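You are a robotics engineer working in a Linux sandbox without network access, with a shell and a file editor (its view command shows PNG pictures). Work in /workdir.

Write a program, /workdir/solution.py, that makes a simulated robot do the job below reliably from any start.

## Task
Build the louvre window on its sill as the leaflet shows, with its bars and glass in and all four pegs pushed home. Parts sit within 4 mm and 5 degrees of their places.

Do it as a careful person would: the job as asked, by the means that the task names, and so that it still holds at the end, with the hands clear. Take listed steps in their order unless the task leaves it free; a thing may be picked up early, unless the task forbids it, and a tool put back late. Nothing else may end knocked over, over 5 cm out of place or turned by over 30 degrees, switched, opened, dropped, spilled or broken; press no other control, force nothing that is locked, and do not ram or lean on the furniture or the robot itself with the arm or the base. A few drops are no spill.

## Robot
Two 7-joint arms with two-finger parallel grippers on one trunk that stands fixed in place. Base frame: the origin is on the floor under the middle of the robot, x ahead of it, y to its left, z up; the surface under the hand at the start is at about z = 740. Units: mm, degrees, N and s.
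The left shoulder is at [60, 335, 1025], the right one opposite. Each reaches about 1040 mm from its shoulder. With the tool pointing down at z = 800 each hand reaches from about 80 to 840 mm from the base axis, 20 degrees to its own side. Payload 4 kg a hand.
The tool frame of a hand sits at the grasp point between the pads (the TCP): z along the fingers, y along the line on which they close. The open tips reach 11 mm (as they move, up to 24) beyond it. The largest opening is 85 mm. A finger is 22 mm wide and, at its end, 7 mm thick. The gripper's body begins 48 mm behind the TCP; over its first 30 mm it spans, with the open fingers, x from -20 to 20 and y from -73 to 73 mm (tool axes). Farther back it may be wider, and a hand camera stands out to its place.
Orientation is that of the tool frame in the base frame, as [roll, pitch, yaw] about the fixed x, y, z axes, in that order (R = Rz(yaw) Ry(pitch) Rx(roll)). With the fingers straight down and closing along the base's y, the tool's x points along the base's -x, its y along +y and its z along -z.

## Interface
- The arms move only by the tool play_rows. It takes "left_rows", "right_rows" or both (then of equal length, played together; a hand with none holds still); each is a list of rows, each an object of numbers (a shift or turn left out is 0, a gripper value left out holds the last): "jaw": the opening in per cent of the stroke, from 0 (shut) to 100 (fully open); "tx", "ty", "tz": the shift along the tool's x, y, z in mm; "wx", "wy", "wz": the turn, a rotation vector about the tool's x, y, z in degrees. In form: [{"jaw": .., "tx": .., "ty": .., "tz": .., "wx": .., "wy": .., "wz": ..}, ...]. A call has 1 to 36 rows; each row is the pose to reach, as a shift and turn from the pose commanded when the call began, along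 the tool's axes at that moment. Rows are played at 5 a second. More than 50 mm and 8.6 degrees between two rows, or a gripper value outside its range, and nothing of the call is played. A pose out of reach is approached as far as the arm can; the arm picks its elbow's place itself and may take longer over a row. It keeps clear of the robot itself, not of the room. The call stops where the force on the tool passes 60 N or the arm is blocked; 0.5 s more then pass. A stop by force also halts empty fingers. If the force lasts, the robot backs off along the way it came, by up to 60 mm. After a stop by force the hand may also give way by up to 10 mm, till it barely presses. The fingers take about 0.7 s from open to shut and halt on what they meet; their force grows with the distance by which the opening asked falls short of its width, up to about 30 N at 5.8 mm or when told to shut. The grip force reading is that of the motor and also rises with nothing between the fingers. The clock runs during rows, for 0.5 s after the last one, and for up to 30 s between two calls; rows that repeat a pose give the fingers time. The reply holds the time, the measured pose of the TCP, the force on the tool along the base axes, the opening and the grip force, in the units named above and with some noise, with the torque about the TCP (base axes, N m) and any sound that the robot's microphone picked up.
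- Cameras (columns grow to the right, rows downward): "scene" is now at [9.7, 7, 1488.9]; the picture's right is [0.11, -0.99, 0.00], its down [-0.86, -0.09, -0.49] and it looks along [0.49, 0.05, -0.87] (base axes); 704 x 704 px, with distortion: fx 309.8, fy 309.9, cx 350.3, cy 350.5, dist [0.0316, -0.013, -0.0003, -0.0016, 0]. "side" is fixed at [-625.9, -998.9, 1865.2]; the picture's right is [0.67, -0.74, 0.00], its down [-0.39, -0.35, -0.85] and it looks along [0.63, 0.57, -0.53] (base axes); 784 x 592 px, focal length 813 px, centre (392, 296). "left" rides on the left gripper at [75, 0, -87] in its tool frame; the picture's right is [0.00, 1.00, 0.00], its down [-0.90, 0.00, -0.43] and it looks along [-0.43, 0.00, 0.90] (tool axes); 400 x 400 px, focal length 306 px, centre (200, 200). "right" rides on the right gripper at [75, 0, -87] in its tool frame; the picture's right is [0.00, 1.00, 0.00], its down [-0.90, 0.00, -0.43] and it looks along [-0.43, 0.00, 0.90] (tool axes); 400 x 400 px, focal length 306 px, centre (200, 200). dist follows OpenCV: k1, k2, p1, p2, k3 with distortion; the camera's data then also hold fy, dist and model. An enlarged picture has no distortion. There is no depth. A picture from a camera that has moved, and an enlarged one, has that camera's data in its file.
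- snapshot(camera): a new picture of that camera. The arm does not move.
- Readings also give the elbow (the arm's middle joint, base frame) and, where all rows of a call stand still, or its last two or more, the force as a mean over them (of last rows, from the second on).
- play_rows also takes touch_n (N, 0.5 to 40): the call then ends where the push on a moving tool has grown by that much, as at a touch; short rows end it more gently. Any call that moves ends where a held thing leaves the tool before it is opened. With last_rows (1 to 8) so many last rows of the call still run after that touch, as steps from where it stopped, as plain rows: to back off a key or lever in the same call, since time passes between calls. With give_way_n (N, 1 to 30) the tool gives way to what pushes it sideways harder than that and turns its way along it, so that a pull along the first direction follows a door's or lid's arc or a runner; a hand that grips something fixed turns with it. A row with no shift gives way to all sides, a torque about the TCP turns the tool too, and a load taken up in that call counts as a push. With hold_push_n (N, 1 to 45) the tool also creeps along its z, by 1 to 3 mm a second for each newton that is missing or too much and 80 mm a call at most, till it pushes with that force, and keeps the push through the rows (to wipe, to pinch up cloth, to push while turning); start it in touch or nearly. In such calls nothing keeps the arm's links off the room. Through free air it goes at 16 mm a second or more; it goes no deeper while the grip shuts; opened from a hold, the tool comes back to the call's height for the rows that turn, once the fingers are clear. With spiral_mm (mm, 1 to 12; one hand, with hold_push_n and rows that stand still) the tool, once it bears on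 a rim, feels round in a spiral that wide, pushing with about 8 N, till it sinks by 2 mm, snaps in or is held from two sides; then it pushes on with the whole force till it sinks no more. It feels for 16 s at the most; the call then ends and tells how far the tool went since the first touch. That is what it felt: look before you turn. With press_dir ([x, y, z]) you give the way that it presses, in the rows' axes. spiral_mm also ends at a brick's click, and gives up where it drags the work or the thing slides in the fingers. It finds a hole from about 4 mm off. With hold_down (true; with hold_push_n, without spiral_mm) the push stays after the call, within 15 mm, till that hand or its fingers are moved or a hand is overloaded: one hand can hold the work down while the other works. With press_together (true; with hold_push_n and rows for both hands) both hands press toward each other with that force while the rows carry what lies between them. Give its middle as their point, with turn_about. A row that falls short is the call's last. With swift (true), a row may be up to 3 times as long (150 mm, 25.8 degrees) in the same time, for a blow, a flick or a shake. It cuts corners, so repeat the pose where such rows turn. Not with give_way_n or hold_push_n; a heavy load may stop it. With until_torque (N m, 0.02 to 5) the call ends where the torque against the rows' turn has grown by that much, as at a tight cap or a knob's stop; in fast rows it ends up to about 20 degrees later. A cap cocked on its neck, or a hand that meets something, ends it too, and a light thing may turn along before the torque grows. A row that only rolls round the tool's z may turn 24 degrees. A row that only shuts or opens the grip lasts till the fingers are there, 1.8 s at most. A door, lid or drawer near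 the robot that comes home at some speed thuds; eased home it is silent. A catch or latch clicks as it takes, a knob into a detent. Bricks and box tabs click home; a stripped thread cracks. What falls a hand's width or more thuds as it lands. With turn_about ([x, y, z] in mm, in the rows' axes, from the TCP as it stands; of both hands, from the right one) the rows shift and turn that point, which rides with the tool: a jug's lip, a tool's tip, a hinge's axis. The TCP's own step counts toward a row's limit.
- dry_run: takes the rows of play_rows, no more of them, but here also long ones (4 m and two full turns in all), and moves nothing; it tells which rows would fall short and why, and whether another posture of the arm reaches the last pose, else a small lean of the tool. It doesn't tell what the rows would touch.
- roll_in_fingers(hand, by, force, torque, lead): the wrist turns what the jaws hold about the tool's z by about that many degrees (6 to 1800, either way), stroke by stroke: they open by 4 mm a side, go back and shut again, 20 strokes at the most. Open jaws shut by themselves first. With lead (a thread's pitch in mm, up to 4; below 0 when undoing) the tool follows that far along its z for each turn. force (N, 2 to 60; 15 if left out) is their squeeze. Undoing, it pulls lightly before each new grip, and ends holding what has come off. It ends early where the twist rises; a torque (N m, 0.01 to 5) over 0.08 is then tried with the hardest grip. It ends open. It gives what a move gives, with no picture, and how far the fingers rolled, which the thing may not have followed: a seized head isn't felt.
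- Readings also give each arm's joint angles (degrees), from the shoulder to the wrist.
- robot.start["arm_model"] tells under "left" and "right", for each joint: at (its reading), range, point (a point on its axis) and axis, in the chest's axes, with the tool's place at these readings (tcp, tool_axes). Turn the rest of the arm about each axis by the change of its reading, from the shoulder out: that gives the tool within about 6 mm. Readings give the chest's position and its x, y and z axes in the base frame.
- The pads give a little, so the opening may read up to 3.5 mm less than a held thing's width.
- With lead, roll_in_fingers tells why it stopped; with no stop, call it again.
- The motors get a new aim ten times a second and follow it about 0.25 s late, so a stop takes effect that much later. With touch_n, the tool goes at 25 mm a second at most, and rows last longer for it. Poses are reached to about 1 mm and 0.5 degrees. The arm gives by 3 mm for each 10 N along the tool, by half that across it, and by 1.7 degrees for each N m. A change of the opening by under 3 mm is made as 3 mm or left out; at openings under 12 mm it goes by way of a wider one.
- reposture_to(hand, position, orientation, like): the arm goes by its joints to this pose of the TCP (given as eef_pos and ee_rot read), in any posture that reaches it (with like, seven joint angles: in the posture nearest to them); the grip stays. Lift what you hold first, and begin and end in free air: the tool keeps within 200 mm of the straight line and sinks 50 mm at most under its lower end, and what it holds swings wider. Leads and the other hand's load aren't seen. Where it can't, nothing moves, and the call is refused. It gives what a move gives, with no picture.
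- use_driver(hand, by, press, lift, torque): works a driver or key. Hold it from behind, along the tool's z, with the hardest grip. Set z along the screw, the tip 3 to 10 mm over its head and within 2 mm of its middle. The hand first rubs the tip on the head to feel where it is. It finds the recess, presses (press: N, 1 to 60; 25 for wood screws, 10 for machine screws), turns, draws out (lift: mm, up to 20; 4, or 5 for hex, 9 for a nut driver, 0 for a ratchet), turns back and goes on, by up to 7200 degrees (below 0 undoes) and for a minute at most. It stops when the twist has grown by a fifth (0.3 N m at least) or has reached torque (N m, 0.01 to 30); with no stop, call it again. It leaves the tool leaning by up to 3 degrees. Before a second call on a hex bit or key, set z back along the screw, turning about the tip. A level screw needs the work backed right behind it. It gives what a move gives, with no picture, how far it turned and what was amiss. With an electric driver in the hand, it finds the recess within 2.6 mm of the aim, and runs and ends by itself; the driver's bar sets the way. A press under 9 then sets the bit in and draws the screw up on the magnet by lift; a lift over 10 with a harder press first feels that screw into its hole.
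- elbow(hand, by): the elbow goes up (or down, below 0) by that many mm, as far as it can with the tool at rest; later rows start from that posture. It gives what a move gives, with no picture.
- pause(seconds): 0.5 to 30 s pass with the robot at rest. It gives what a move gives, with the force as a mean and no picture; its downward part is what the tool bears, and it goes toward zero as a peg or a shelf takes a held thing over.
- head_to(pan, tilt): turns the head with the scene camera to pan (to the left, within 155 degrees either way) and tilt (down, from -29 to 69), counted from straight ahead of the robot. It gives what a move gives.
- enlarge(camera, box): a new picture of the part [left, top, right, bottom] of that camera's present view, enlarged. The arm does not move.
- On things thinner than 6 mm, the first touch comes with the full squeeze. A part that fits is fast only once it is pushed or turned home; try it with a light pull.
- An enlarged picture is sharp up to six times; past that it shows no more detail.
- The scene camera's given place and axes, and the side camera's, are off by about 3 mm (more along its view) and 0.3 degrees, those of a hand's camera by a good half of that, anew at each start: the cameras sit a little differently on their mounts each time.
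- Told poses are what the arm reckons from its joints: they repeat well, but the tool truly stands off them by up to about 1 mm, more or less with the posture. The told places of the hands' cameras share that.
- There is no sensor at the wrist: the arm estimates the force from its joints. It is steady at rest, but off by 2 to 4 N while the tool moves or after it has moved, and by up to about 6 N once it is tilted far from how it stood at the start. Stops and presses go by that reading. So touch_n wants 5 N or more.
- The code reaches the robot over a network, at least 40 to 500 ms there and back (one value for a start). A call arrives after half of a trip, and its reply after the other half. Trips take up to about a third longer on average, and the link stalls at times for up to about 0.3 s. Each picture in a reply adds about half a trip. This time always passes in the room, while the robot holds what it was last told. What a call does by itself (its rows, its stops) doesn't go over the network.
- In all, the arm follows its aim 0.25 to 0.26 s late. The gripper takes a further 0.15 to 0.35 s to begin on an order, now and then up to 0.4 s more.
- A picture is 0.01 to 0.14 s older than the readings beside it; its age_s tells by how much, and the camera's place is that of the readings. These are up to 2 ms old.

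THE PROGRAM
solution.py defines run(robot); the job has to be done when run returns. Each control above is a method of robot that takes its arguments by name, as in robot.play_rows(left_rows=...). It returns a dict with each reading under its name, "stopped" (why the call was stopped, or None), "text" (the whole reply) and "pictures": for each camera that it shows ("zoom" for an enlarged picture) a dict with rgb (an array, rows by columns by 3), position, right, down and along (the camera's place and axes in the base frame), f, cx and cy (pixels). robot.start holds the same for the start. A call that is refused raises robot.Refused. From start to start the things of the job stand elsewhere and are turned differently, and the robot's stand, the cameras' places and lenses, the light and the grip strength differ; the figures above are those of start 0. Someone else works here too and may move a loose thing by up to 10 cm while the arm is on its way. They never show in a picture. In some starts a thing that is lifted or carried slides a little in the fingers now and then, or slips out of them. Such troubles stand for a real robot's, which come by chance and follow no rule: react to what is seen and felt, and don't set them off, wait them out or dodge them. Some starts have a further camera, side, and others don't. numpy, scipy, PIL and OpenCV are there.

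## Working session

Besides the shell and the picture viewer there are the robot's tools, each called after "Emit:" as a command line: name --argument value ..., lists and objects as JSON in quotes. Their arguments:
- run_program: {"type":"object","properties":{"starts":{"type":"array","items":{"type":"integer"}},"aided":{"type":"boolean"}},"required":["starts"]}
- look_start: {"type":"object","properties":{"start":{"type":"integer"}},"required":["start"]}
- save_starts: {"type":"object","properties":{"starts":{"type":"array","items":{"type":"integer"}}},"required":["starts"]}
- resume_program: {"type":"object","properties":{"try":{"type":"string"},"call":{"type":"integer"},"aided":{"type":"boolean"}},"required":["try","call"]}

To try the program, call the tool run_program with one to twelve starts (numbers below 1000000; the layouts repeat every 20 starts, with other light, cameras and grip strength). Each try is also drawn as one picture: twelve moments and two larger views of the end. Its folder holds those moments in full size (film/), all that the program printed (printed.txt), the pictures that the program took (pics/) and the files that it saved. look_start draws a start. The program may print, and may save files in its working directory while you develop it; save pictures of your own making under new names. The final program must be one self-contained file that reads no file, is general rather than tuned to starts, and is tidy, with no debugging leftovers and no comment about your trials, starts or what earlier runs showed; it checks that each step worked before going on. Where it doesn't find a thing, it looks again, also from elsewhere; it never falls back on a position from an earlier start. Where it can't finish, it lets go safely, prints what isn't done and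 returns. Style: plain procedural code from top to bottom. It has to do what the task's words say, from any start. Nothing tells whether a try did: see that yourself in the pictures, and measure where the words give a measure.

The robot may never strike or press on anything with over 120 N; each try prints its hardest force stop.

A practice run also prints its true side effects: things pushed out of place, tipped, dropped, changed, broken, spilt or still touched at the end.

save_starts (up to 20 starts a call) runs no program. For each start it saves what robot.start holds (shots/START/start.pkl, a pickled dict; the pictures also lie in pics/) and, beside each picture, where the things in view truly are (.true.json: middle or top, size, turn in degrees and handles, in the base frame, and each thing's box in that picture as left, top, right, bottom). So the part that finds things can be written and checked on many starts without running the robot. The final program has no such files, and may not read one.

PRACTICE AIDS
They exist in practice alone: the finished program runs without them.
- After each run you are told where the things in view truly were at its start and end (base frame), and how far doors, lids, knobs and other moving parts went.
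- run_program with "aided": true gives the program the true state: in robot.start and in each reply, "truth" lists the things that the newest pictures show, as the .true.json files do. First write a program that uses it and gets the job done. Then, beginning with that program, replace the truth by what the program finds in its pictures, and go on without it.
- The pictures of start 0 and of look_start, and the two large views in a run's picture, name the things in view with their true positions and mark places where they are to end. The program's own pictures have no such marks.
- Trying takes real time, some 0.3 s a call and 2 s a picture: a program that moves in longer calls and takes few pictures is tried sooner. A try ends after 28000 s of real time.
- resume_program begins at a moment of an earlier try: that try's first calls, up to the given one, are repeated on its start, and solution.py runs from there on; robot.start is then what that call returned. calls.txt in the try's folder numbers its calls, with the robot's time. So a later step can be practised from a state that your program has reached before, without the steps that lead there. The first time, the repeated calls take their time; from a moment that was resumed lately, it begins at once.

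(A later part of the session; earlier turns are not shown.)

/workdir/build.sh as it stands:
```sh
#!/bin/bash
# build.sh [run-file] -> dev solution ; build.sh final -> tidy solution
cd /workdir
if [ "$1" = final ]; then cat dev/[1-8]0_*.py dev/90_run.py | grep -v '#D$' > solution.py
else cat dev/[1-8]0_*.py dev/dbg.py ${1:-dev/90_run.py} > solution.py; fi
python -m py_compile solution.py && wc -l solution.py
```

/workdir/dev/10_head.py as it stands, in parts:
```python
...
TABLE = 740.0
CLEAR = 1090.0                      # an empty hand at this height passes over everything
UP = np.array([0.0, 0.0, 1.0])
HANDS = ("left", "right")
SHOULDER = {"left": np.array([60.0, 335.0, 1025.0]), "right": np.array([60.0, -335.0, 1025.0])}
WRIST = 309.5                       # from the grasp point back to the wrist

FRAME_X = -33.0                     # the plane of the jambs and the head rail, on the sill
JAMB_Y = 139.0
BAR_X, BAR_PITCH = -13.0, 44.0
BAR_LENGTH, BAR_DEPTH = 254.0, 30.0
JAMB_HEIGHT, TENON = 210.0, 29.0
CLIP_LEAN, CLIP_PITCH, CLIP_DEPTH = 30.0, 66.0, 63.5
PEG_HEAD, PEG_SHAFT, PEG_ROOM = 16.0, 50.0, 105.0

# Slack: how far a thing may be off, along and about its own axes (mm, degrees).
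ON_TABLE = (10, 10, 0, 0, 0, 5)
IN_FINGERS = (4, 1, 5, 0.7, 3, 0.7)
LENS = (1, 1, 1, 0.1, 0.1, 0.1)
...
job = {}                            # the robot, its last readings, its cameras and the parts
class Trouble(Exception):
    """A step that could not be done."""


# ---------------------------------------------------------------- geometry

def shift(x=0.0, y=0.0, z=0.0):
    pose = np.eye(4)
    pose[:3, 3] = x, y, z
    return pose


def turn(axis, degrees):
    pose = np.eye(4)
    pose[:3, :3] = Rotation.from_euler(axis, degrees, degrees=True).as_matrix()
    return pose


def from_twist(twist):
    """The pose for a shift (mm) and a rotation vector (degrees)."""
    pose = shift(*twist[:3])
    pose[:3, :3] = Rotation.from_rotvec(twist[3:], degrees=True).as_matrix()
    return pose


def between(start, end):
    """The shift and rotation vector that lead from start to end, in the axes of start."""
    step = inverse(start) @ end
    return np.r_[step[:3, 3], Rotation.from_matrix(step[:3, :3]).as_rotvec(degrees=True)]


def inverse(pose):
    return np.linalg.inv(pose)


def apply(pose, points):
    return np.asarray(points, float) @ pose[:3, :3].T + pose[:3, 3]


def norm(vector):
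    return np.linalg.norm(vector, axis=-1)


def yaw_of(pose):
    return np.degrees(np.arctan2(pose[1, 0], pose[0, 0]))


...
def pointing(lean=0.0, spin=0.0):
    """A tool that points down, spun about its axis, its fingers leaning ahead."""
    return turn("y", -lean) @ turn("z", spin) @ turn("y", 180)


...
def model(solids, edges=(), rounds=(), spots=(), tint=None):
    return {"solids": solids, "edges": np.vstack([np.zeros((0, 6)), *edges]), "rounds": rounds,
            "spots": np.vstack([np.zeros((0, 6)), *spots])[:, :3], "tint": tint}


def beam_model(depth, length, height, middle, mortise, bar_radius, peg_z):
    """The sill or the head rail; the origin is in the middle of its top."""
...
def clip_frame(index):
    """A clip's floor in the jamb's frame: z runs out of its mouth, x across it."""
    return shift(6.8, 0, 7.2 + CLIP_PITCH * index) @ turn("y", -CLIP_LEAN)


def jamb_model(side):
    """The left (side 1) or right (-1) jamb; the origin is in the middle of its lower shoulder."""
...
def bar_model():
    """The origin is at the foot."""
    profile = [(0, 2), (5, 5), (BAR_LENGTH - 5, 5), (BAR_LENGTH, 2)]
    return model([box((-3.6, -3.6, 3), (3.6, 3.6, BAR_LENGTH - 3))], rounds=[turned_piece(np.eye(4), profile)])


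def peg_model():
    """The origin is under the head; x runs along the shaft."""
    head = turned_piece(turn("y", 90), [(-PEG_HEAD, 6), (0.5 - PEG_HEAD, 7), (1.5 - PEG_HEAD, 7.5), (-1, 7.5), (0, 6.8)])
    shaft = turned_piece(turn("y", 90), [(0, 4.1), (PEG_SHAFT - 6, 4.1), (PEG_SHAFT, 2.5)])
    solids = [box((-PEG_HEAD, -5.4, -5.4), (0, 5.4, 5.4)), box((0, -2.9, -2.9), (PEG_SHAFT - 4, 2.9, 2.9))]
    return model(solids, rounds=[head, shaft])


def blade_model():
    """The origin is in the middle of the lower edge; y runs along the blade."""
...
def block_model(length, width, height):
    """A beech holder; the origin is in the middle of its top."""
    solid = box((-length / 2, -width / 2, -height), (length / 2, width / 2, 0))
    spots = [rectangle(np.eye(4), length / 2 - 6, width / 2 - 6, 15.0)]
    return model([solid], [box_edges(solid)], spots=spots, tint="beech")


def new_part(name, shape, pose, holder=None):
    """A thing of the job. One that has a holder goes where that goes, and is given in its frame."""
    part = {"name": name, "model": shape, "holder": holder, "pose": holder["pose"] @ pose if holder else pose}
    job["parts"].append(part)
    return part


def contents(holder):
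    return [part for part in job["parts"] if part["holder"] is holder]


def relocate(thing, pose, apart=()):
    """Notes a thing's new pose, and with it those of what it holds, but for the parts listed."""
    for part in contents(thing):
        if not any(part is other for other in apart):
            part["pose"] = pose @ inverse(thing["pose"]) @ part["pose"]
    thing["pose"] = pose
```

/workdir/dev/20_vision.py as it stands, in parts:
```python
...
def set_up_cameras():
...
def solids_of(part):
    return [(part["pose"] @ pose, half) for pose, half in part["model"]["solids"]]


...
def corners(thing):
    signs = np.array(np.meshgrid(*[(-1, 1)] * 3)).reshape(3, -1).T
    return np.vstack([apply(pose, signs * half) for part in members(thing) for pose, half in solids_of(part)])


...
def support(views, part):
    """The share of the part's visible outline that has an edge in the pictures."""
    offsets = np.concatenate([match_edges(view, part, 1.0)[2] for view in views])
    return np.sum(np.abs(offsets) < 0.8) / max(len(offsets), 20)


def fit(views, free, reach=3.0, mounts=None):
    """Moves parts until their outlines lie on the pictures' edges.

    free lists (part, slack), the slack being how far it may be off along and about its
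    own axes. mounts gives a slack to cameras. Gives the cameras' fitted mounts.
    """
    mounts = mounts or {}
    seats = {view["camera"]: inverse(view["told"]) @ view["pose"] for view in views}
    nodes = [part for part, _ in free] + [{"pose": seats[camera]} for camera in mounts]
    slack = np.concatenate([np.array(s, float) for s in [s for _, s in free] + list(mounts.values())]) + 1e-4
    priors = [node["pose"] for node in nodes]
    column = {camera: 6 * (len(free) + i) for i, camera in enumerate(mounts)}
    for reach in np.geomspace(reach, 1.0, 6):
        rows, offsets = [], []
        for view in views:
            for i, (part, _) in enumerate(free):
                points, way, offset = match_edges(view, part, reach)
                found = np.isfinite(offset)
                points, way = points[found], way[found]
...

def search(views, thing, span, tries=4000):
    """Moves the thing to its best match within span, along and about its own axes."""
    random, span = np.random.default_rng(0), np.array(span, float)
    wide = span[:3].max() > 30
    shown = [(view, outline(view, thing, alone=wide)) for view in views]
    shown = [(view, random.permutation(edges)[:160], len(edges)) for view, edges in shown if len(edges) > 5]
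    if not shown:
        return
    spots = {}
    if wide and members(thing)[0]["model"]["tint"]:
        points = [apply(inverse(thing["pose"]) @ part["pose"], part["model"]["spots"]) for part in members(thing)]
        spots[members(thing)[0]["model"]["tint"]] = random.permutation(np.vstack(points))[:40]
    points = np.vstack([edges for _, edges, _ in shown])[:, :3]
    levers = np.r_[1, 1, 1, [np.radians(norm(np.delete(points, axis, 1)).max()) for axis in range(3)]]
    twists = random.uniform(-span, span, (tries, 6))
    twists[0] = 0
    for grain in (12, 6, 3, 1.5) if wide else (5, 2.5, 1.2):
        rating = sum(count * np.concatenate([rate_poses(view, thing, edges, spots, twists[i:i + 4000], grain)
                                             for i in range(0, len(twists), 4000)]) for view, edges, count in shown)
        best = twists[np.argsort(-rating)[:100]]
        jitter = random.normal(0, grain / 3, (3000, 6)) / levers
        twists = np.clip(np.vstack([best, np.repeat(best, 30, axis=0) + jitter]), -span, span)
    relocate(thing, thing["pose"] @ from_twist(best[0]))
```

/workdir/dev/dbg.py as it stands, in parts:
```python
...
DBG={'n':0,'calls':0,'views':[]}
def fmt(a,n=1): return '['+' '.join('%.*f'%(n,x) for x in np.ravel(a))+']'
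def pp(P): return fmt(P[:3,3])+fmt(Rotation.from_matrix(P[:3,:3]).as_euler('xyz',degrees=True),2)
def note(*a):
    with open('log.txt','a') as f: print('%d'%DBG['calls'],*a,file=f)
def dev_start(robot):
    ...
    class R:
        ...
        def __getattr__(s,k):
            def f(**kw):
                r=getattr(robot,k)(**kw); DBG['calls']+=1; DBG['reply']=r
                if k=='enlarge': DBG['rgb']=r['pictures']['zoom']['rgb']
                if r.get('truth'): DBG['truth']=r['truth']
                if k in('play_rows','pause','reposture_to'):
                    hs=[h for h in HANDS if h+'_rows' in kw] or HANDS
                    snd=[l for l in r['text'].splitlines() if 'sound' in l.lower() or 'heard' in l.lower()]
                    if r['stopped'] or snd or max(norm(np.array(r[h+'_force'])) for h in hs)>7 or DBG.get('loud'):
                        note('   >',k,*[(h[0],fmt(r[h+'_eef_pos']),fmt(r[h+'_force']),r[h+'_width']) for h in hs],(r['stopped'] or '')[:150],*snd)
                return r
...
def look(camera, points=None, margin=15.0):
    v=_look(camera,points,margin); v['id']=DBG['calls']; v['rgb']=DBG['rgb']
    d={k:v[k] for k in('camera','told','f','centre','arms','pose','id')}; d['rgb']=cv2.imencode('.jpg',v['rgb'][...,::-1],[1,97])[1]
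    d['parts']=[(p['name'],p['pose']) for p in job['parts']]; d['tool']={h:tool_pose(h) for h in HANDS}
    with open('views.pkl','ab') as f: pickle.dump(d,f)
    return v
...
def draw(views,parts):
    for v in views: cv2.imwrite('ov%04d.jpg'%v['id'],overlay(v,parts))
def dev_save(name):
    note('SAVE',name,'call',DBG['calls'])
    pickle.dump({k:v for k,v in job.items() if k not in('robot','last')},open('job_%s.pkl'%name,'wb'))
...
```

```bash
cd /workdir/dev && mkdir -p old1 && cp [0-9]0_*.py dbg.py old1/ && python - <<'E'
import re
def sub(f,a,b):
    s=open(f).read(); assert s.count(a)==1,(f,a,s.count(a)); open(f,'w').write(s.replace(a,b))
sub('10_head.py','[(-PEG_HEAD, 6), (0.5 - PEG_HEAD, 7), (1.5 - PEG_HEAD, 7.5), (-1, 7.5), (0, 6.8)]','[(-PEG_HEAD, 6.2), (0.5 - PEG_HEAD, 7.2), (1.5 - PEG_HEAD, 7.7), (-1, 7.7), (0, 7)]')
sub('10_head.py','''    """A step that could not be done."""
''','''    """A step that could not be done."""


class Astray(Trouble):
    """A part has left the fingers, or is not where it was put."""
''')
sub('10_head.py','''WRIST = 309.5 ''','''PARKED = {"left": [-19.0, 12.0, -10.0, 68.0, 2.0, 100.0, 160.0], "right": [-29.0, 14.0, -25.0, 67.0, 6.0, 100.0, 156.0]}
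WRIST = 309.5 ''')
sub('10_head.py','''PEG_HEAD, PEG_SHAFT, PEG_ROOM = 16.0, 50.0, 105.0
''','''PEG_HEAD, PEG_SHAFT, PEG_ROOM = 16.0, 50.0, 105.0
ROLLS = (0, -10, 10, -19, 19, -27, 27)  # how far the hand may be rolled about a peg
''')
sub('20_vision.py','def fit(views, free, reach=3.0, mounts=None):','def fit(views, free, reach=3.0, mounts=None, expected=None):')
sub('20_vision.py','''    free lists (part, slack), the slack being how far it may be off along and about its
    own axes. mounts gives a slack to cameras. Gives the cameras' fitted mounts.''','''    free lists (part, slack), the slack being how far it may be off its present (or expected)
    pose along and about its own axes. mounts gives a slack to cameras. Gives their fitted mounts.''')
sub('20_vision.py','priors = [node["pose"] for node in nodes]','priors = expected or [node["pose"] for node in nodes]')
sub('20_vision.py','def search(views, thing, span, tries=4000):','def search(views, thing, span):')
sub('20_vision.py','random.uniform(-span, span, (tries, 6))','random.uniform(-span, span, (40000 if wide else 3000, 6))')
open('20_vision.py','a').write('''

def measure(views, thing, span, slack):
    """Finds a thing's pose within span of where it is expected. Gives the share of its outline that is seen there."""
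    expected = thing["pose"]
    search(views, thing, span)
    fit(views, [(thing, slack)], 2.0, expected=[expected])
    return support(views, thing)
''')
E
cat > 30_motion.py <<'E'

# ---------------------------------------------------------------- motion

def tool_pose(hand):
    pose = shift(*job["last"][hand + "_eef_pos"])
    pose[:3, :3] = Rotation.from_euler("xyz", job["last"][hand + "_ee_rot"], degrees=True).as_matrix()
    return pose


def finger_reach(opening):
    """How far the finger tips lie beyond the grasp point."""
    return 24 - 57 * (1 - np.sqrt(1 - (opening / 114 - 0.1) ** 2))


def call(control, **arguments):
    """Works a control of the robot, and makes sure that the hands still hold their parts."""
    reply = getattr(job["robot"], control)(**arguments)
    job["last"] = {**job["last"], **reply}
    for hand in HANDS:
        relocate(job[hand], tool_pose(hand))
        for part in contents(job[hand]):
            if reply[hand + "_width"] < job[hand]["width"] - 3:
                part["holder"] = None
                raise Astray("the %s slipped out of the fingers" % part["name"])
    return reply


def path(start, poses, stride):
    """Even steps along straight legs through the poses, with a rest at each corner."""
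    steps = []
    for pose in poses:
        twist = between(start, pose)
        count = int(np.ceil(max(norm(twist[:3]) / stride, norm(twist[3:]) / 7.5)))
        steps += [start @ from_twist(twist * (i + 1) / count) for i in range(count)] + [pose]
        start = pose
    return steps


def play(hand, start, steps, opening=None, **options):
    """Plays the steps as rows. Tells whether they ran to their end."""
    while steps:
        batch, steps = steps[:36], steps[36:]
        rows = [dict(zip(("tx", "ty", "tz", "wx", "wy", "wz"), map(float, between(start, step)))) for step in batch]
        if opening is not None:
            rows = [{**row, "jaw": float(min(opening / 0.85, 100))} for row in rows]
        if call("play_rows", **{hand + "_rows": rows}, **options)["stopped"]:
            call("pause", seconds=0.5)
            return False
        start = batch[-1]
    return True


def move(hand, *poses, stride=40.0, opening=None):
    """Moves the tool through free air, by way of the poses."""
    done = play(hand, tool_pose(hand), path(tool_pose(hand), poses, stride), opening)
    if norm(between(poses[-1], tool_pose(hand))) > 3: note("SHORT", hand, fmt(between(poses[-1], tool_pose(hand))), job["last"][hand + "_joint angles"])  #D
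    if not done or norm(between(poses[-1], tool_pose(hand))) > 15:
        raise Trouble("the %s arm did not get where it was sent" % hand)


def feel(hand, goal, force, stride=2.0):
    """Moves the tool until it meets something. Tells whether it reached the goal first."""
    return play(hand, tool_pose(hand), path(tool_pose(hand), [goal], stride), touch_n=force)


def wiggle(hand, way, radius):
    """Moves the tool in small circles while it presses lightly along the way."""
    start = tool_pose(hand)
    way = way @ start[:3, :3]
    axes = Rotation.align_vectors([way], [UP])[0].as_matrix()
    circles = [(min(i, 24 - i, 3) / 3 * radius, i * np.pi / 6) for i in range(1, 25)]
    steps = [start @ shift(*axes @ (r * np.cos(angle), r * np.sin(angle), 0)) for r, angle in circles]
    play(hand, start, steps, hold_push_n=6, press_dir=way.tolist())


def set_jaws(hand, opening):
    """Opens or shuts the fingers to that many mm, and gives their opening."""
    call("play_rows", **{hand + "_rows": [{"jaw": float(min(opening / 0.85, 100))}] * 2})
    return job["last"][hand + "_width"]


def raised(pose, by):
    return shift(z=by) @ pose


def at_height(pose, z):
    return raised(pose, z - pose[2, 3])


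def travel(hand, goal, opening=None, height=CLEAR):
    """Goes up, over everything on the table, and down to the goal."""
    start = tool_pose(hand)
    way = [at_height(pose, max(height, pose[2, 3])) for pose in (start, goal)]
    if norm(start[:2, 3] - goal[:2, 3]) < 15 and norm(between(start, goal)[3:]) < 10:
        way = []
    move(hand, *way, goal, opening=opening)


def park():
    """Puts the empty hands out of the way, their elbows out of the head's view."""
    for hand, side in zip(HANDS, (1, -1)):
        if contents(job[hand]):
            continue
        goal = shift(450, 410 * side, 1180) @ pointing(0, 30 * side)
        if norm(between(tool_pose(hand), goal)) > 10:
            travel(hand, goal)
        if side * job["last"][hand + "_elbow"][1] < 320:
            note("reposture", hand, job["last"][hand + "_joint angles"], job["last"][hand + "_elbow"])  #D
            call("reposture_to", hand=hand, position=goal[:3, 3].tolist(), orientation=[180.0, 0.0, side * -150.0],
                 like=PARKED[hand])
            note("    ->", job["last"][hand + "_joint angles"], job["last"][hand + "_elbow"], pp(tool_pose(hand)))  #D


def strain(hand, pose):
    """How far the arm would be stretched or folded beyond its easy reach."""
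    reach = norm(apply(pose, (0, 0, -WRIST)) - SHOULDER[hand])
    return max(255 - reach, reach - 680, 0)
E
cat > 40_find.py <<'E'

# ---------------------------------------------------------------- finding things

def spot(views, thing, span=(8, 8, 0, 0, 0, 3)):
    """Fits a thing that stands on the table to the views. Tells whether it is there; if not, it keeps its pose."""
    before = thing["pose"]
    there = measure(views, thing, span, ON_TABLE) > 0.55
    note("spot", thing["name"], [v["id"] for v in views], pp(thing["pose"]), fmt(between(before, thing["pose"])), "%.2f" % support(views, thing))  #D
    if not there:
        draw(views, [thing])  #D
        relocate(thing, before)
    return there


def find(thing):
    """Searches the table round a thing with the head's camera and, failing that, with a free hand's."""
    span = (200, 170, 0, 0, 0, 45)
    park()
    region = [corners(thing) + (x, y, 0) for x in (-span[0], span[0]) for y in (-span[1], span[1])]
    if spot([look("scene", np.vstack(region))], thing, span):
        spot([look("scene", corners(thing), 30)], thing)
        return
    x, y = thing["pose"][:2, 3]
    hand, side = ("left", 1) if y > 0 else ("right", -1)
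    for ahead in () if contents(job[hand]) else (0, -100, 100):
        travel(hand, shift(x + ahead - 100, y, 1170) @ pointing(0, 15 * side))
        if spot([look(hand)], thing, span):
            return
    raise Trouble("cannot find the " + thing["name"])


def survey():
    """Finds the sill, the rail and the holders of the other parts, each on its side of the table."""
    sill = new_part("sill", beam_model(124, 370, 40, FRAME_X, (18.8, 28.8), 5.25, -15), shift(550, 30, TABLE + 40))
    rail = new_part("head rail", beam_model(58, 350, 32, 0, (19.6, 29.6), 6.4, -16), shift(450, 30, TABLE + 32))
    rack = new_part("bar rack", block_model(220, 80, 40), shift(520, -220, TABLE + 40))
    block = new_part("peg block", block_model(55, 128, 37), shift(520, -340, TABLE + 37))
    stand = new_part("jamb stand", block_model(220, 80, 40), shift(520, 300, TABLE + 40))
    crate = new_part("rack of glass", model([]), shift(550, 450, TABLE + 10))
    job.update(sill=sill, rail=rail, rack=rack, block=block)
    job["bars"] = [new_part("bar", bar_model(), shift(42 * k, 0, -32), rack) for k in range(-2, 3)]
    job["jambs"] = [new_part("jamb", jamb_model(side), shift(-60 * side), stand) for side in (1, -1)]
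    job["blades"] = [new_part("glass blade", blade_model(), shift(0, y) @ turn("z", 90), crate) for y in (-36, 0, 36)]
    for y in (-48, -16, 16, 48):
        new_part("peg", peg_model(), shift(-27.5, y, -14), block)
    things = [sill, rail, rack, block, stand]
    for thing in things:
        find(thing)
    calibrate(things)
    find(crate)


def calibrate(things):
    """Fits the cameras' mounts, so that all their views agree on the things on the table."""
    views = []
    for hand, side in (("right", -1), ("left", 1)):
        views.append(look(hand))
        middle = (job["sill"]["pose"][:3, 3] + job["rail"]["pose"][:3, 3]) / 2
        for yaw, back, aside, lean in ((-15, 30, 80, 0), (15, 120, 0, 15), (75, 40, 30, 0)):
            move(hand, shift(middle[0] - back, middle[1] + side * aside, 1090) @ turn("z", side * yaw) @ pointing(lean))
            views.append(look(hand))
        park()
    views += [look("scene", np.vstack([corners(thing) for thing in group]), 30) for group in (things[:2], things[2:4], things[4:])]
    slack = {"scene": (3, 3, 6, 0.3, 0.3, 0.3), "left": (2, 2, 2, 0.2, 0.2, 0.2), "right": (2, 2, 2, 0.2, 0.2, 0.2)}
    for reach in (8.0, 2.0):
        mounts = fit(views, [(thing, ON_TABLE) for thing in things], reach, slack)
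    for camera, mount in mounts.items():
        job[camera]["mount"] = mount
        note("mount", camera, pp(mount))  #D
    for thing in things: note(thing["name"], pp(thing["pose"]), fmt([support([v], thing) for v in views], 2))  #D


def view_window():
    """A picture of the window with the arms out of the way, and the sill fitted to it."""
    sill = job["sill"]
    for _ in range(2):
        park()
        views = [look("scene", np.vstack([corners(part) for part in [sill] + contents(sill)]), 20)]
        if spot(views, sill):
            return views
        find(sill)
    raise Trouble("cannot see the sill")


def inspect(part, seat, play):
    """Looks for a part within play of its seat on the sill. Gives how far it is off, along and about its axes."""
    sill = job["sill"]
    part["holder"] = sill
    relocate(part, sill["pose"] @ seat)
    views = view_window()
    seen = measure(views, part, play, np.array(play) / 2)
    note("inspect", part["name"], views[0]["id"], fmt(between(sill["pose"] @ seat, part["pose"])), "%.2f" % seen); draw(views, [sill, part])  #D
    if seen < 0.55:
        raise Astray("the %s is not in its place" % part["name"])
    return between(sill["pose"] @ seat, part["pose"])
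E
cat > 50_handle.py <<'E'

# ---------------------------------------------------------------- handling parts

def held(hand):
    return contents(job[hand])[0]


def backed(tool, by):
    """The tool's pose, drawn back upward in the plane between its fingers."""
    way = UP - tool[:3, 1] * tool[2, 1]
    return shift(*way * by / norm(way)) @ tool


def pick(hand, part, grip, opening, width, hover=60.0):
    """Takes a part from above; grip is the tool's pose in the part's frame."""
    base = part["holder"] or part
    for _ in range(4):
        travel(hand, backed(part["pose"] @ grip, hover), opening)
        views = [look(hand, corners(base), 25)]
        if not spot(views, base):
            find(base)
            continue
        draw(views, [base] + contents(base))  #D
        goal = part["pose"] @ grip
        move(hand, backed(goal, 50))
        if feel(hand, goal, 10, stride=5.0):
            note("grip", part["name"], fmt(between(goal, tool_pose(hand))), job["last"][hand + "_joint angles"])  #D
            if abs(set_jaws(hand, 0) - width) < 3:
                part["holder"] = job[hand]
                job[hand].update(width=width, source=goal)
                return
            note("WIDTH", job["last"][hand + "_width"])  #D
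            set_jaws(hand, opening)
        move(hand, backed(tool_pose(hand), hover))
    raise Trouble("cannot get hold of the " + part["name"])


def tool_for(hand, goal):
    """The tool's pose that puts the held part at the goal."""
    return goal @ inverse(held(hand)["pose"]) @ tool_pose(hand)


def sight(hand, anchors, span, slack=IN_FINGERS):
    """Measures the held part against the parts that it is to meet. Tells whether both were seen."""
    points = corners(held(hand))
    low = points[points[:, 2] < points[:, 2].min() + 130]
    views = [look(hand, low, 70), look("scene", points, 70)]
    fit(views, [(anchor, np.zeros(6)) for anchor in anchors], 3.0, {view["camera"]: LENS for view in views})
    seen = [support(views, anchor) for anchor in anchors]
    before = held(hand)["pose"]
    seen.append(measure(views, job[hand], span, slack))
    note("sight", [v["id"] for v in views], fmt(between(tool_pose(hand), job[hand]["pose"])), "held", fmt([support([v], job[hand]) for v in views], 2), "anchors", fmt([support([v], a) for a in anchors for v in views], 2), fmt(seen, 2), [fmt(between(v["told"] @ job[v["camera"]]["mount"], v["pose"])[:3], 1) for v in views]); draw(views, [job[hand]] + anchors)  #D
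    job[hand]["pose"] = tool_pose(hand)
    if min(seen) < 0.5:
        held(hand)["pose"] = before
    return min(seen) >= 0.5


def line_up(hand, goal, lead):
    """Brings the held part to the goal, and its leading point exactly so."""
    part = held(hand)
    move(hand, tool_for(hand, goal), stride=10.0)
    for _ in range(2):
        miss = apply(goal, lead) - apply(part["pose"], lead)
        if norm(miss) > 0.6:
            move(hand, shift(*miss) @ tool_pose(hand))
    note("lined", fmt(apply(part["pose"], lead) - apply(goal, lead), 2), fmt(between(goal, part["pose"])[3:], 2), job["last"][hand + "_joint angles"])  #D


def slide_in(hand, seat, way, force):
    """Pushes the held part along the way to its seat, and wiggles it where it sticks. Tells whether it got there."""
    part = held(hand)

    def left():
        return (seat[:3, 3] - part["pose"][:3, 3]) @ way
    for radius in (0, 2, 3, 4):
        if radius:
            wiggle(hand, way, radius)
        else:
            feel(hand, shift(*way * (left() + 4)) @ tool_pose(hand), force)
        note("in", radius, fmt(between(seat, part["pose"]), 2), fmt(job["last"][hand + "_force"]))  #D
        if left() < 6:
            return True
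    return False


def insert(hand, anchors, seat, entry, lead, force, gap=25.0):
    """Puts the held part into its seat on the first of the anchors.

    entry leads from the seat to where the part just meets the mouth, in the part's frame.
    lead is the point that goes in first. Before each go it is measured, gap mm from the mouth.
    """
    entry = np.array(entry, float)
    out = entry / norm(entry)
    for attempt in range(5):
        goal = anchors[0]["pose"] @ seat
        move(hand, tool_for(hand, goal @ shift(*entry + gap * out)), stride=15.0)
        if not sight(hand, anchors, np.array([10, 2, 20, 1, 5, 1]) * (2 if attempt else 1)):
            continue
        line_up(hand, goal @ shift(*entry + 5 * out), lead)
        if slide_in(hand, goal, -goal[:3, :3] @ out, force):
            return
    raise Trouble("the %s does not go in" % held(hand)["name"])


def let_go(hand, opening, back=60.0):
    held(hand)["holder"] = None
    set_jaws(hand, opening)
    move(hand, backed(tool_pose(hand), back), stride=15.0)
E
cat > 60_steps.py <<'E'

# ---------------------------------------------------------------- the steps

def set_bar(bar, hole):
    hand, sill = "right", job["sill"]
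    pick(hand, bar, shift(z=BAR_LENGTH - 12) @ pointing(22), 30, 10)
    move(hand, raised(tool_pose(hand), 65), stride=15.0)
    seat = shift(BAR_X, hole * BAR_PITCH, -BAR_DEPTH)
    heading = np.degrees(np.arctan2(*(apply(sill["pose"], seat[:3, 3]) - SHOULDER[hand])[1::-1]))
    seat = seat @ turn("z", (heading - yaw_of(sill["pose"])) / 2 - 10)
    move(hand, tool_for(hand, sill["pose"] @ raised(seat, BAR_DEPTH + 30)))
    insert(hand, [sill], seat, (0, 0, BAR_DEPTH), (0, 0, 0), 6, gap=30.0)
    let_go(hand, 30)
    return inspect(bar, seat, (1, 1, 12, 2.5, 2.5, 0))[2] < 4


def set_jamb(jamb, side):
    hand, sill = "left", job["sill"]
    pick(hand, jamb, shift(z=JAMB_HEIGHT + 7) @ pointing(15), 55, 28)
    move(hand, raised(tool_pose(hand), 60), stride=15.0)
    x, y, z = apply(inverse(sill["pose"]), jamb["pose"][:3, 3])
    way = [(min(x, -125), y), (-125, side * JAMB_Y), (FRAME_X, side * JAMB_Y)]
    move(hand, *[tool_for(hand, sill["pose"] @ shift(x, y, TENON + 25)) for x, y in way], stride=25.0)
    seat = shift(FRAME_X, side * JAMB_Y)
    insert(hand, [sill], seat, (0, 0, TENON), (0, 0, -TENON), 10)
    let_go(hand, 55)
    return inspect(jamb, seat, (1, 1, 12, 1, 1, 1))[2] < 2


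def pick_rail():
    pick("left", job["rail"], shift(z=-6) @ pointing(0, 90), 85, 58, hover=150)


def clear_rail():
    """Lays the head rail far enough from the sill for the pegs to go in."""
    hand, rail, sill = "left", job["rail"], job["sill"]
    for _ in range(3):
        find(rail)
        if apply(inverse(sill["pose"]), corners(rail))[:, 0].max() < -62 - PEG_ROOM:
            return
        pick_rail()
        aside = apply(inverse(sill["pose"]), rail["pose"][:3, 3])[1]
        place = tool_for(hand, sill["pose"] @ shift(-62 - PEG_ROOM - 33, aside, -8))
        move(hand, raised(tool_pose(hand), 12), raised(place, 12), stride=15.0)
        feel(hand, raised(place, -4), 8)
        let_go(hand, 85)
    raise Trouble("the head rail lies in the way of the pegs")


def peg_grip(roll=0):
    return turn("x", roll) @ shift(-19, 0, 12) @ pointing(14)


def gap_to_rack(points):
    pose, half = solids_of(job["rack"])[0]
    return (np.abs(apply(inverse(pose), points)) - half)[:, :2].max(1).min()


def next_peg(hand):
    """An end peg of the block, and how far the arm needs its grip rolled away from the other pegs."""
    pegs = contents(job["block"])

    def cost(choice):
        peg, roll = choice
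        fingers = apply(peg["pose"] @ peg_grip(roll), [(x, y, z) for x in (-11, 11) for y in (-21, 21) for z in (-5, 24)])
        drawn = peg["pose"] @ shift(-PEG_SHAFT - 6) @ peg_grip(roll)
        return strain(hand, drawn) + 20 * max(-gap_to_rack(fingers), 0)
    return min([(pegs[0 if roll >= 0 else -1], roll) for roll in ROLLS], key=cost)


def room_for_pegs(pegs):
    """The least shift of the peg block that lets the fingers draw each peg out past the bar rack."""
    sweep = [(x, y, 0) for x in range(-88, 1, 4) for y in (-21, 0, 21)]
    points = np.vstack([corners(job["block"])] + [apply(peg["pose"], sweep) for peg in pegs])
    steps = sorted(((x, y, 0) for x in range(-44, 45, 2) for y in range(-44, 1, 2)), key=np.linalg.norm)
    return next((step for step in steps if gap_to_rack(points + step) > 1), (0, 0, 0))


def fetch_peg(hand):
    block = job["block"]
    peg, roll = next_peg(hand)
    pick(hand, peg, peg_grip(roll), 22, 15, hover=100)
    aside = shift(*room_for_pegs([peg] + contents(block)))
    note("aside", fmt(aside[:3, 3]), "roll", roll)  #D
    relocate(block, aside @ block["pose"])
    move(hand, aside @ tool_pose(hand), tool_for(hand, aside @ peg["pose"] @ shift(-PEG_SHAFT - 6)), stride=6.0)
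    peg["pose"] = peg["pose"] @ turn("x", roll)
    job[hand]["source"] = tool_pose(hand)
    return peg


def rolled(hand, axis, tool):
    """The turn about a peg's axis that lets the arm reach a tool pose, which is given in the peg's frame."""
    return turn("x", min(ROLLS, key=lambda roll: strain(hand, axis @ turn("x", roll) @ tool)))


def push_peg(hand, seat):
    """Pushes a peg home with the tips of the shut fingers."""
    tool = shift(-PEG_HEAD - 18) @ pointing(30) @ shift(11, 0, -24)
    ready = seat @ rolled(hand, seat, tool) @ tool
    if norm(tool_pose(hand)[:3, 3] - ready[:3, 3]) > 100:
        travel(hand, backed(ready, 35), opening=0)
    move(hand, backed(ready, 35), opening=0)
    move(hand, ready, stride=10.0)
    feel(hand, shift(*25 * seat[:3, 0]) @ ready, 6, stride=1.0)
    note("pushed", fmt(apply(inverse(seat) @ tool_pose(hand), (-11, 0, 24))), job["last"][hand + "_joint angles"])  #D
    move(hand, ready, backed(ready, 40), stride=15.0)


def set_peg(beam, side):
    hand, sill = "right", job["sill"]
    peg = fetch_peg(hand)
    seat = shift(-62, side * JAMB_Y, -15) if beam is sill else shift(-29, side * JAMB_Y, -16)
    start = seat @ rolled(hand, beam["pose"] @ seat @ shift(-PEG_SHAFT - 15), peg_grip()) @ shift(-12)
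    travel(hand, tool_for(hand, beam["pose"] @ start @ shift(12 - PEG_SHAFT - 15)))
    insert(hand, [beam], start, (12 - PEG_SHAFT, 0, 0), (PEG_SHAFT, 0, 0), 6, gap=15.0)
    let_go(hand, 24, 35)
    for _ in range(3):
        push_peg(hand, beam["pose"] @ seat)
        if inspect(peg, inverse(sill["pose"]) @ beam["pose"] @ seat, (15, 1, 1, 0, 0, 0))[0] > -3:
            return True
    return False


def set_blade(blade, index):
    hand, sill = "left", job["sill"]
    pick(hand, blade, shift(z=64) @ pointing(0, 90), 24, 5, hover=170)
    move(hand, raised(tool_pose(hand), 90), stride=15.0)
    seat = shift(FRAME_X) @ clip_frame(index)
    travel(hand, tool_for(hand, sill["pose"] @ seat @ shift(z=125)), height=1110)
    insert(hand, [sill, *job["jambs"]], seat, (0, 0, CLIP_DEPTH + 8), (0, 0, 0), 8, gap=20.0)
    let_go(hand, 16, 70)
    return abs(inspect(blade, seat, (4, 3, 0, 0, 2, 1))[0]) < 3


def set_rail():
    hand, sill, rail = "left", job["sill"], job["rail"]
    pick_rail()
    move(hand, raised(tool_pose(hand), 30), stride=15.0)
    seat = shift(FRAME_X, 0, JAMB_HEIGHT + 32)
    travel(hand, tool_for(hand, sill["pose"] @ raised(seat, TENON + 25)), height=1100)
    insert(hand, [sill, *job["jambs"]], seat, (0, 0, TENON), (0, 0, -32), 8)
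    let_go(hand, 85)
    return inspect(rail, seat, (5, 3, 16, 1, 1, 1))[2] < 2
E
cat > 90_run.py <<'E'


def plan():
    """The leaflet's steps: what each is called, the function that does it, and its arguments."""
    steps = [("bar %d" % (i + 1), set_bar, bar, 2 - i) for i, bar in enumerate(job["bars"])]
    steps += [("left jamb", set_jamb, job["jambs"][0], 1), ("right jamb", set_jamb, job["jambs"][1], -1)]
    steps += [("left sill peg", set_peg, job["sill"], 1), ("right sill peg", set_peg, job["sill"], -1)]
    steps += [("glass blade %d" % (i + 1), set_blade, blade, i) for i, blade in enumerate(job["blades"])]
    steps += [("head rail", set_rail)]
    return steps + [("left head peg", set_peg, job["rail"], 1), ("right head peg", set_peg, job["rail"], -1)]


def run(robot):
    job.clear()
    job.update(robot=robot, last=dict(robot.start), parts=[])
    dev_start(robot)  #D
    set_up_cameras()
    try:
        survey()
        for name, step, *arguments in plan():
            dev_save(name)  #D
            if name == "left sill peg":
                clear_rail()
            if not step(*arguments):
                raise Trouble("the %s is not home" % name)
        print("The window is built.")
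    except Trouble as trouble:
        note("TROUBLE", trouble)  #D
        print("Not done:", trouble)
        dev_trouble()  #D
E
cat >> dbg.py <<'E'
def dev_trouble():
    note(DBG['reply']['text'])
    dev_save('trouble')
    for c,p in(('scene',[(300,-550,740),(800,600,1000)]),('left',None),('right',None)): draw([look(c,p)],[])
E
python - <<'E'
s=open('/workdir/dev/dbg.py').read()
s=s.replace("note('SAVE',name,'call',DBG['calls'])","name=name.replace(' ','_'); note('==== SAVE',name,'call',DBG['calls'])")
s=s.replace("DBG['calls']+=1; DBG['reply']=r","DBG['calls']+=1\n                if k!='enlarge' and not(k=='pause' and DBG.get('reply',{}).get('stopped')): DBG['reply']=r")
s=s.replace("if k in('play_rows','pause','reposture_to'):","if k in('play_rows','reposture_to'):")
s=s.replace("(r['stopped'] or '')[:150]","(r['stopped'] or '').replace('the force on the tool changed by as much as was asked','TOUCH').split('; the commanded pose')[0][:250]")
open('/workdir/dev/dbg.py','w').write(s)
E
cd .. && ./build.sh
```

```text
1074 solution.py
```

Emit:
run_program --starts '[22,24]'

```text
start 22: the program ran to its end; ended at 416 s after 241 calls; force stops 0; side effects: vent peg3 is still touched; picture: runs/014_start22/film.png
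truly, at the start (base frame, mm): window sill middle [553.0, 41.0, 760.0], turned -85.0 degrees; left jamb middle [520.0, 292.0, 885.0], turned -79.0 degrees; right jamb middle [636.0, 327.0, 885.0], turned -79.0 degrees; burglar bar middle [484.0, -208.0, 875.0], turned -92.0 degrees; burglar bar middle [527.0, -204.0, 875.0], turned -92.0 degrees; burglar bar middle [568.0, -211.0, 875.0], turned -92.0 degrees; burglar bar middle [610.0, -207.0, 875.0], turned -92.0 degrees; burglar bar middle [651.0, -214.0, 875.0], turned -92.0 degrees; glass blade middle [625.0, 514.0, 788.0], turned 13.0 degrees; glass blade middle [633.0, 479.0, 788.0], turned 13.0 degrees; glass blade middle [641.0, 443.0, 788.0], turned 13.0 degrees; head rail middle [384.0, 75.0, 756.0], turned -99.0 degrees; frame peg middle [501.0, -340.0, 763.0], turned -66.0 degrees; frame peg middle [515.0, -369.0, 763.0], turned -66.0 degrees; frame peg middle [528.0, -398.0, 763.0], turned -66.0 degrees; frame peg middle [541.0, -427.0, 763.0], turned -66.0 degrees
truly, at the end (base frame, mm): window sill middle [551.0, 44.0, 760.0], turned -86.0 degrees; left jamb middle [507.0, 173.0, 885.0], turned -86.0 degrees; right jamb middle [527.0, -91.0, 885.0], turned -86.0 degrees; burglar bar middle [531.0, 131.0, 877.0], turned -77.0 degrees; burglar bar middle [532.0, 83.0, 877.0], turned -77.0 degrees; burglar bar middle [535.0, 39.0, 877.0], turned -77.0 degrees; burglar bar middle [541.0, -1.0, 877.0], turned -80.0 degrees; burglar bar middle [544.0, -45.0, 877.0], turned -83.0 degrees; glass blade middle [625.0, 514.0, 788.0], turned 13.0 degrees; glass blade middle [633.0, 479.0, 788.0], turned 13.0 degrees; glass blade middle [641.0, 443.0, 788.0], turned 13.0 degrees; head rail middle [350.0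, 72.0, 756.0], turned -85.0 degrees; frame peg middle [500.0, -337.0, 763.0], turned -66.0 degrees; frame peg middle [514.0, -367.0, 763.0], turned -66.0 degrees; frame peg middle [527.0, -396.0, 763.0], turned -67.0 degrees; frame peg middle [469.0, 177.0, 764.0], turned -84.0 degrees
Not done: the peg does not go in

start 24: the program ran to its end; ended at 207 s after 97 calls; force stops 0; side effects: vent bar0 is still touched; picture: runs/014_start24/film.png
truly, at the start (base frame, mm): window sill middle [567.0, 55.0, 760.0], turned -82.0 degrees; left jamb middle [469.0, 319.0, 885.0], turned -91.0 degrees; right jamb middle [589.0, 330.0, 885.0], turned -91.0 degrees; burglar bar middle [378.0, -223.0, 875.0], turned -90.0 degrees; burglar bar middle [421.0, -218.0, 875.0], turned -90.0 degrees; burglar bar middle [462.0, -223.0, 875.0], turned -90.0 degrees; burglar bar middle [505.0, -217.0, 875.0], turned -90.0 degrees; burglar bar middle [546.0, -222.0, 875.0], turned -90.0 degrees; glass blade middle [535.0, 483.0, 788.0], turned 3.0 degrees; glass blade middle [537.0, 447.0, 788.0], turned 3.0 degrees; glass blade middle [539.0, 411.0, 788.0], turned 3.0 degrees; head rail middle [405.0, 76.0, 756.0], turned -95.0 degrees; frame peg middle [624.0, -243.0, 763.0], turned -88.0 degrees; frame peg middle [625.0, -275.0, 763.0], turned -88.0 degrees; frame peg middle [626.0, -307.0, 763.0], turned -88.0 degrees; frame peg middle [627.0, -339.0, 763.0], turned -88.0 degrees
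truly, at the end (base frame, mm): window sill middle [567.0, 55.0, 760.0], turned -82.0 degrees; left jamb middle [469.0, 319.0, 885.0], turned -91.0 degrees; right jamb middle [589.0, 330.0, 885.0], turned -91.0 degrees; burglar bar middle [544.0, 132.0, 907.0], turned -73.0 degrees; burglar bar middle [421.0, -218.0, 875.0], turned -90.0 degrees; burglar bar middle [462.0, -223.0, 875.0], turned -90.0 degrees; burglar bar middle [505.0, -217.0, 875.0], turned -90.0 degrees; burglar bar middle [546.0, -222.0, 875.0], turned -90.0 degrees; glass blade middle [535.0, 483.0, 788.0], turned 3.0 degrees; glass blade middle [537.0, 447.0, 788.0], turned 3.0 degrees; glass blade middle [539.0, 411.0, 788.0], turned 3.0 degrees; head rail middle [405.0, 76.0, 756.0], turned -95.0 degrees; frame peg middle [624.0, -243.0, 763.0], turned -88.0 degrees; frame peg middle [625.0, -275.0, 763.0], turned -88.0 degrees; frame peg middle [626.0, -307.0, 763.0], turned -88.0 degrees; frame peg middle [627.0, -339.0, 763.0], turned -88.0 degrees
Not done: the bar does not go in
```

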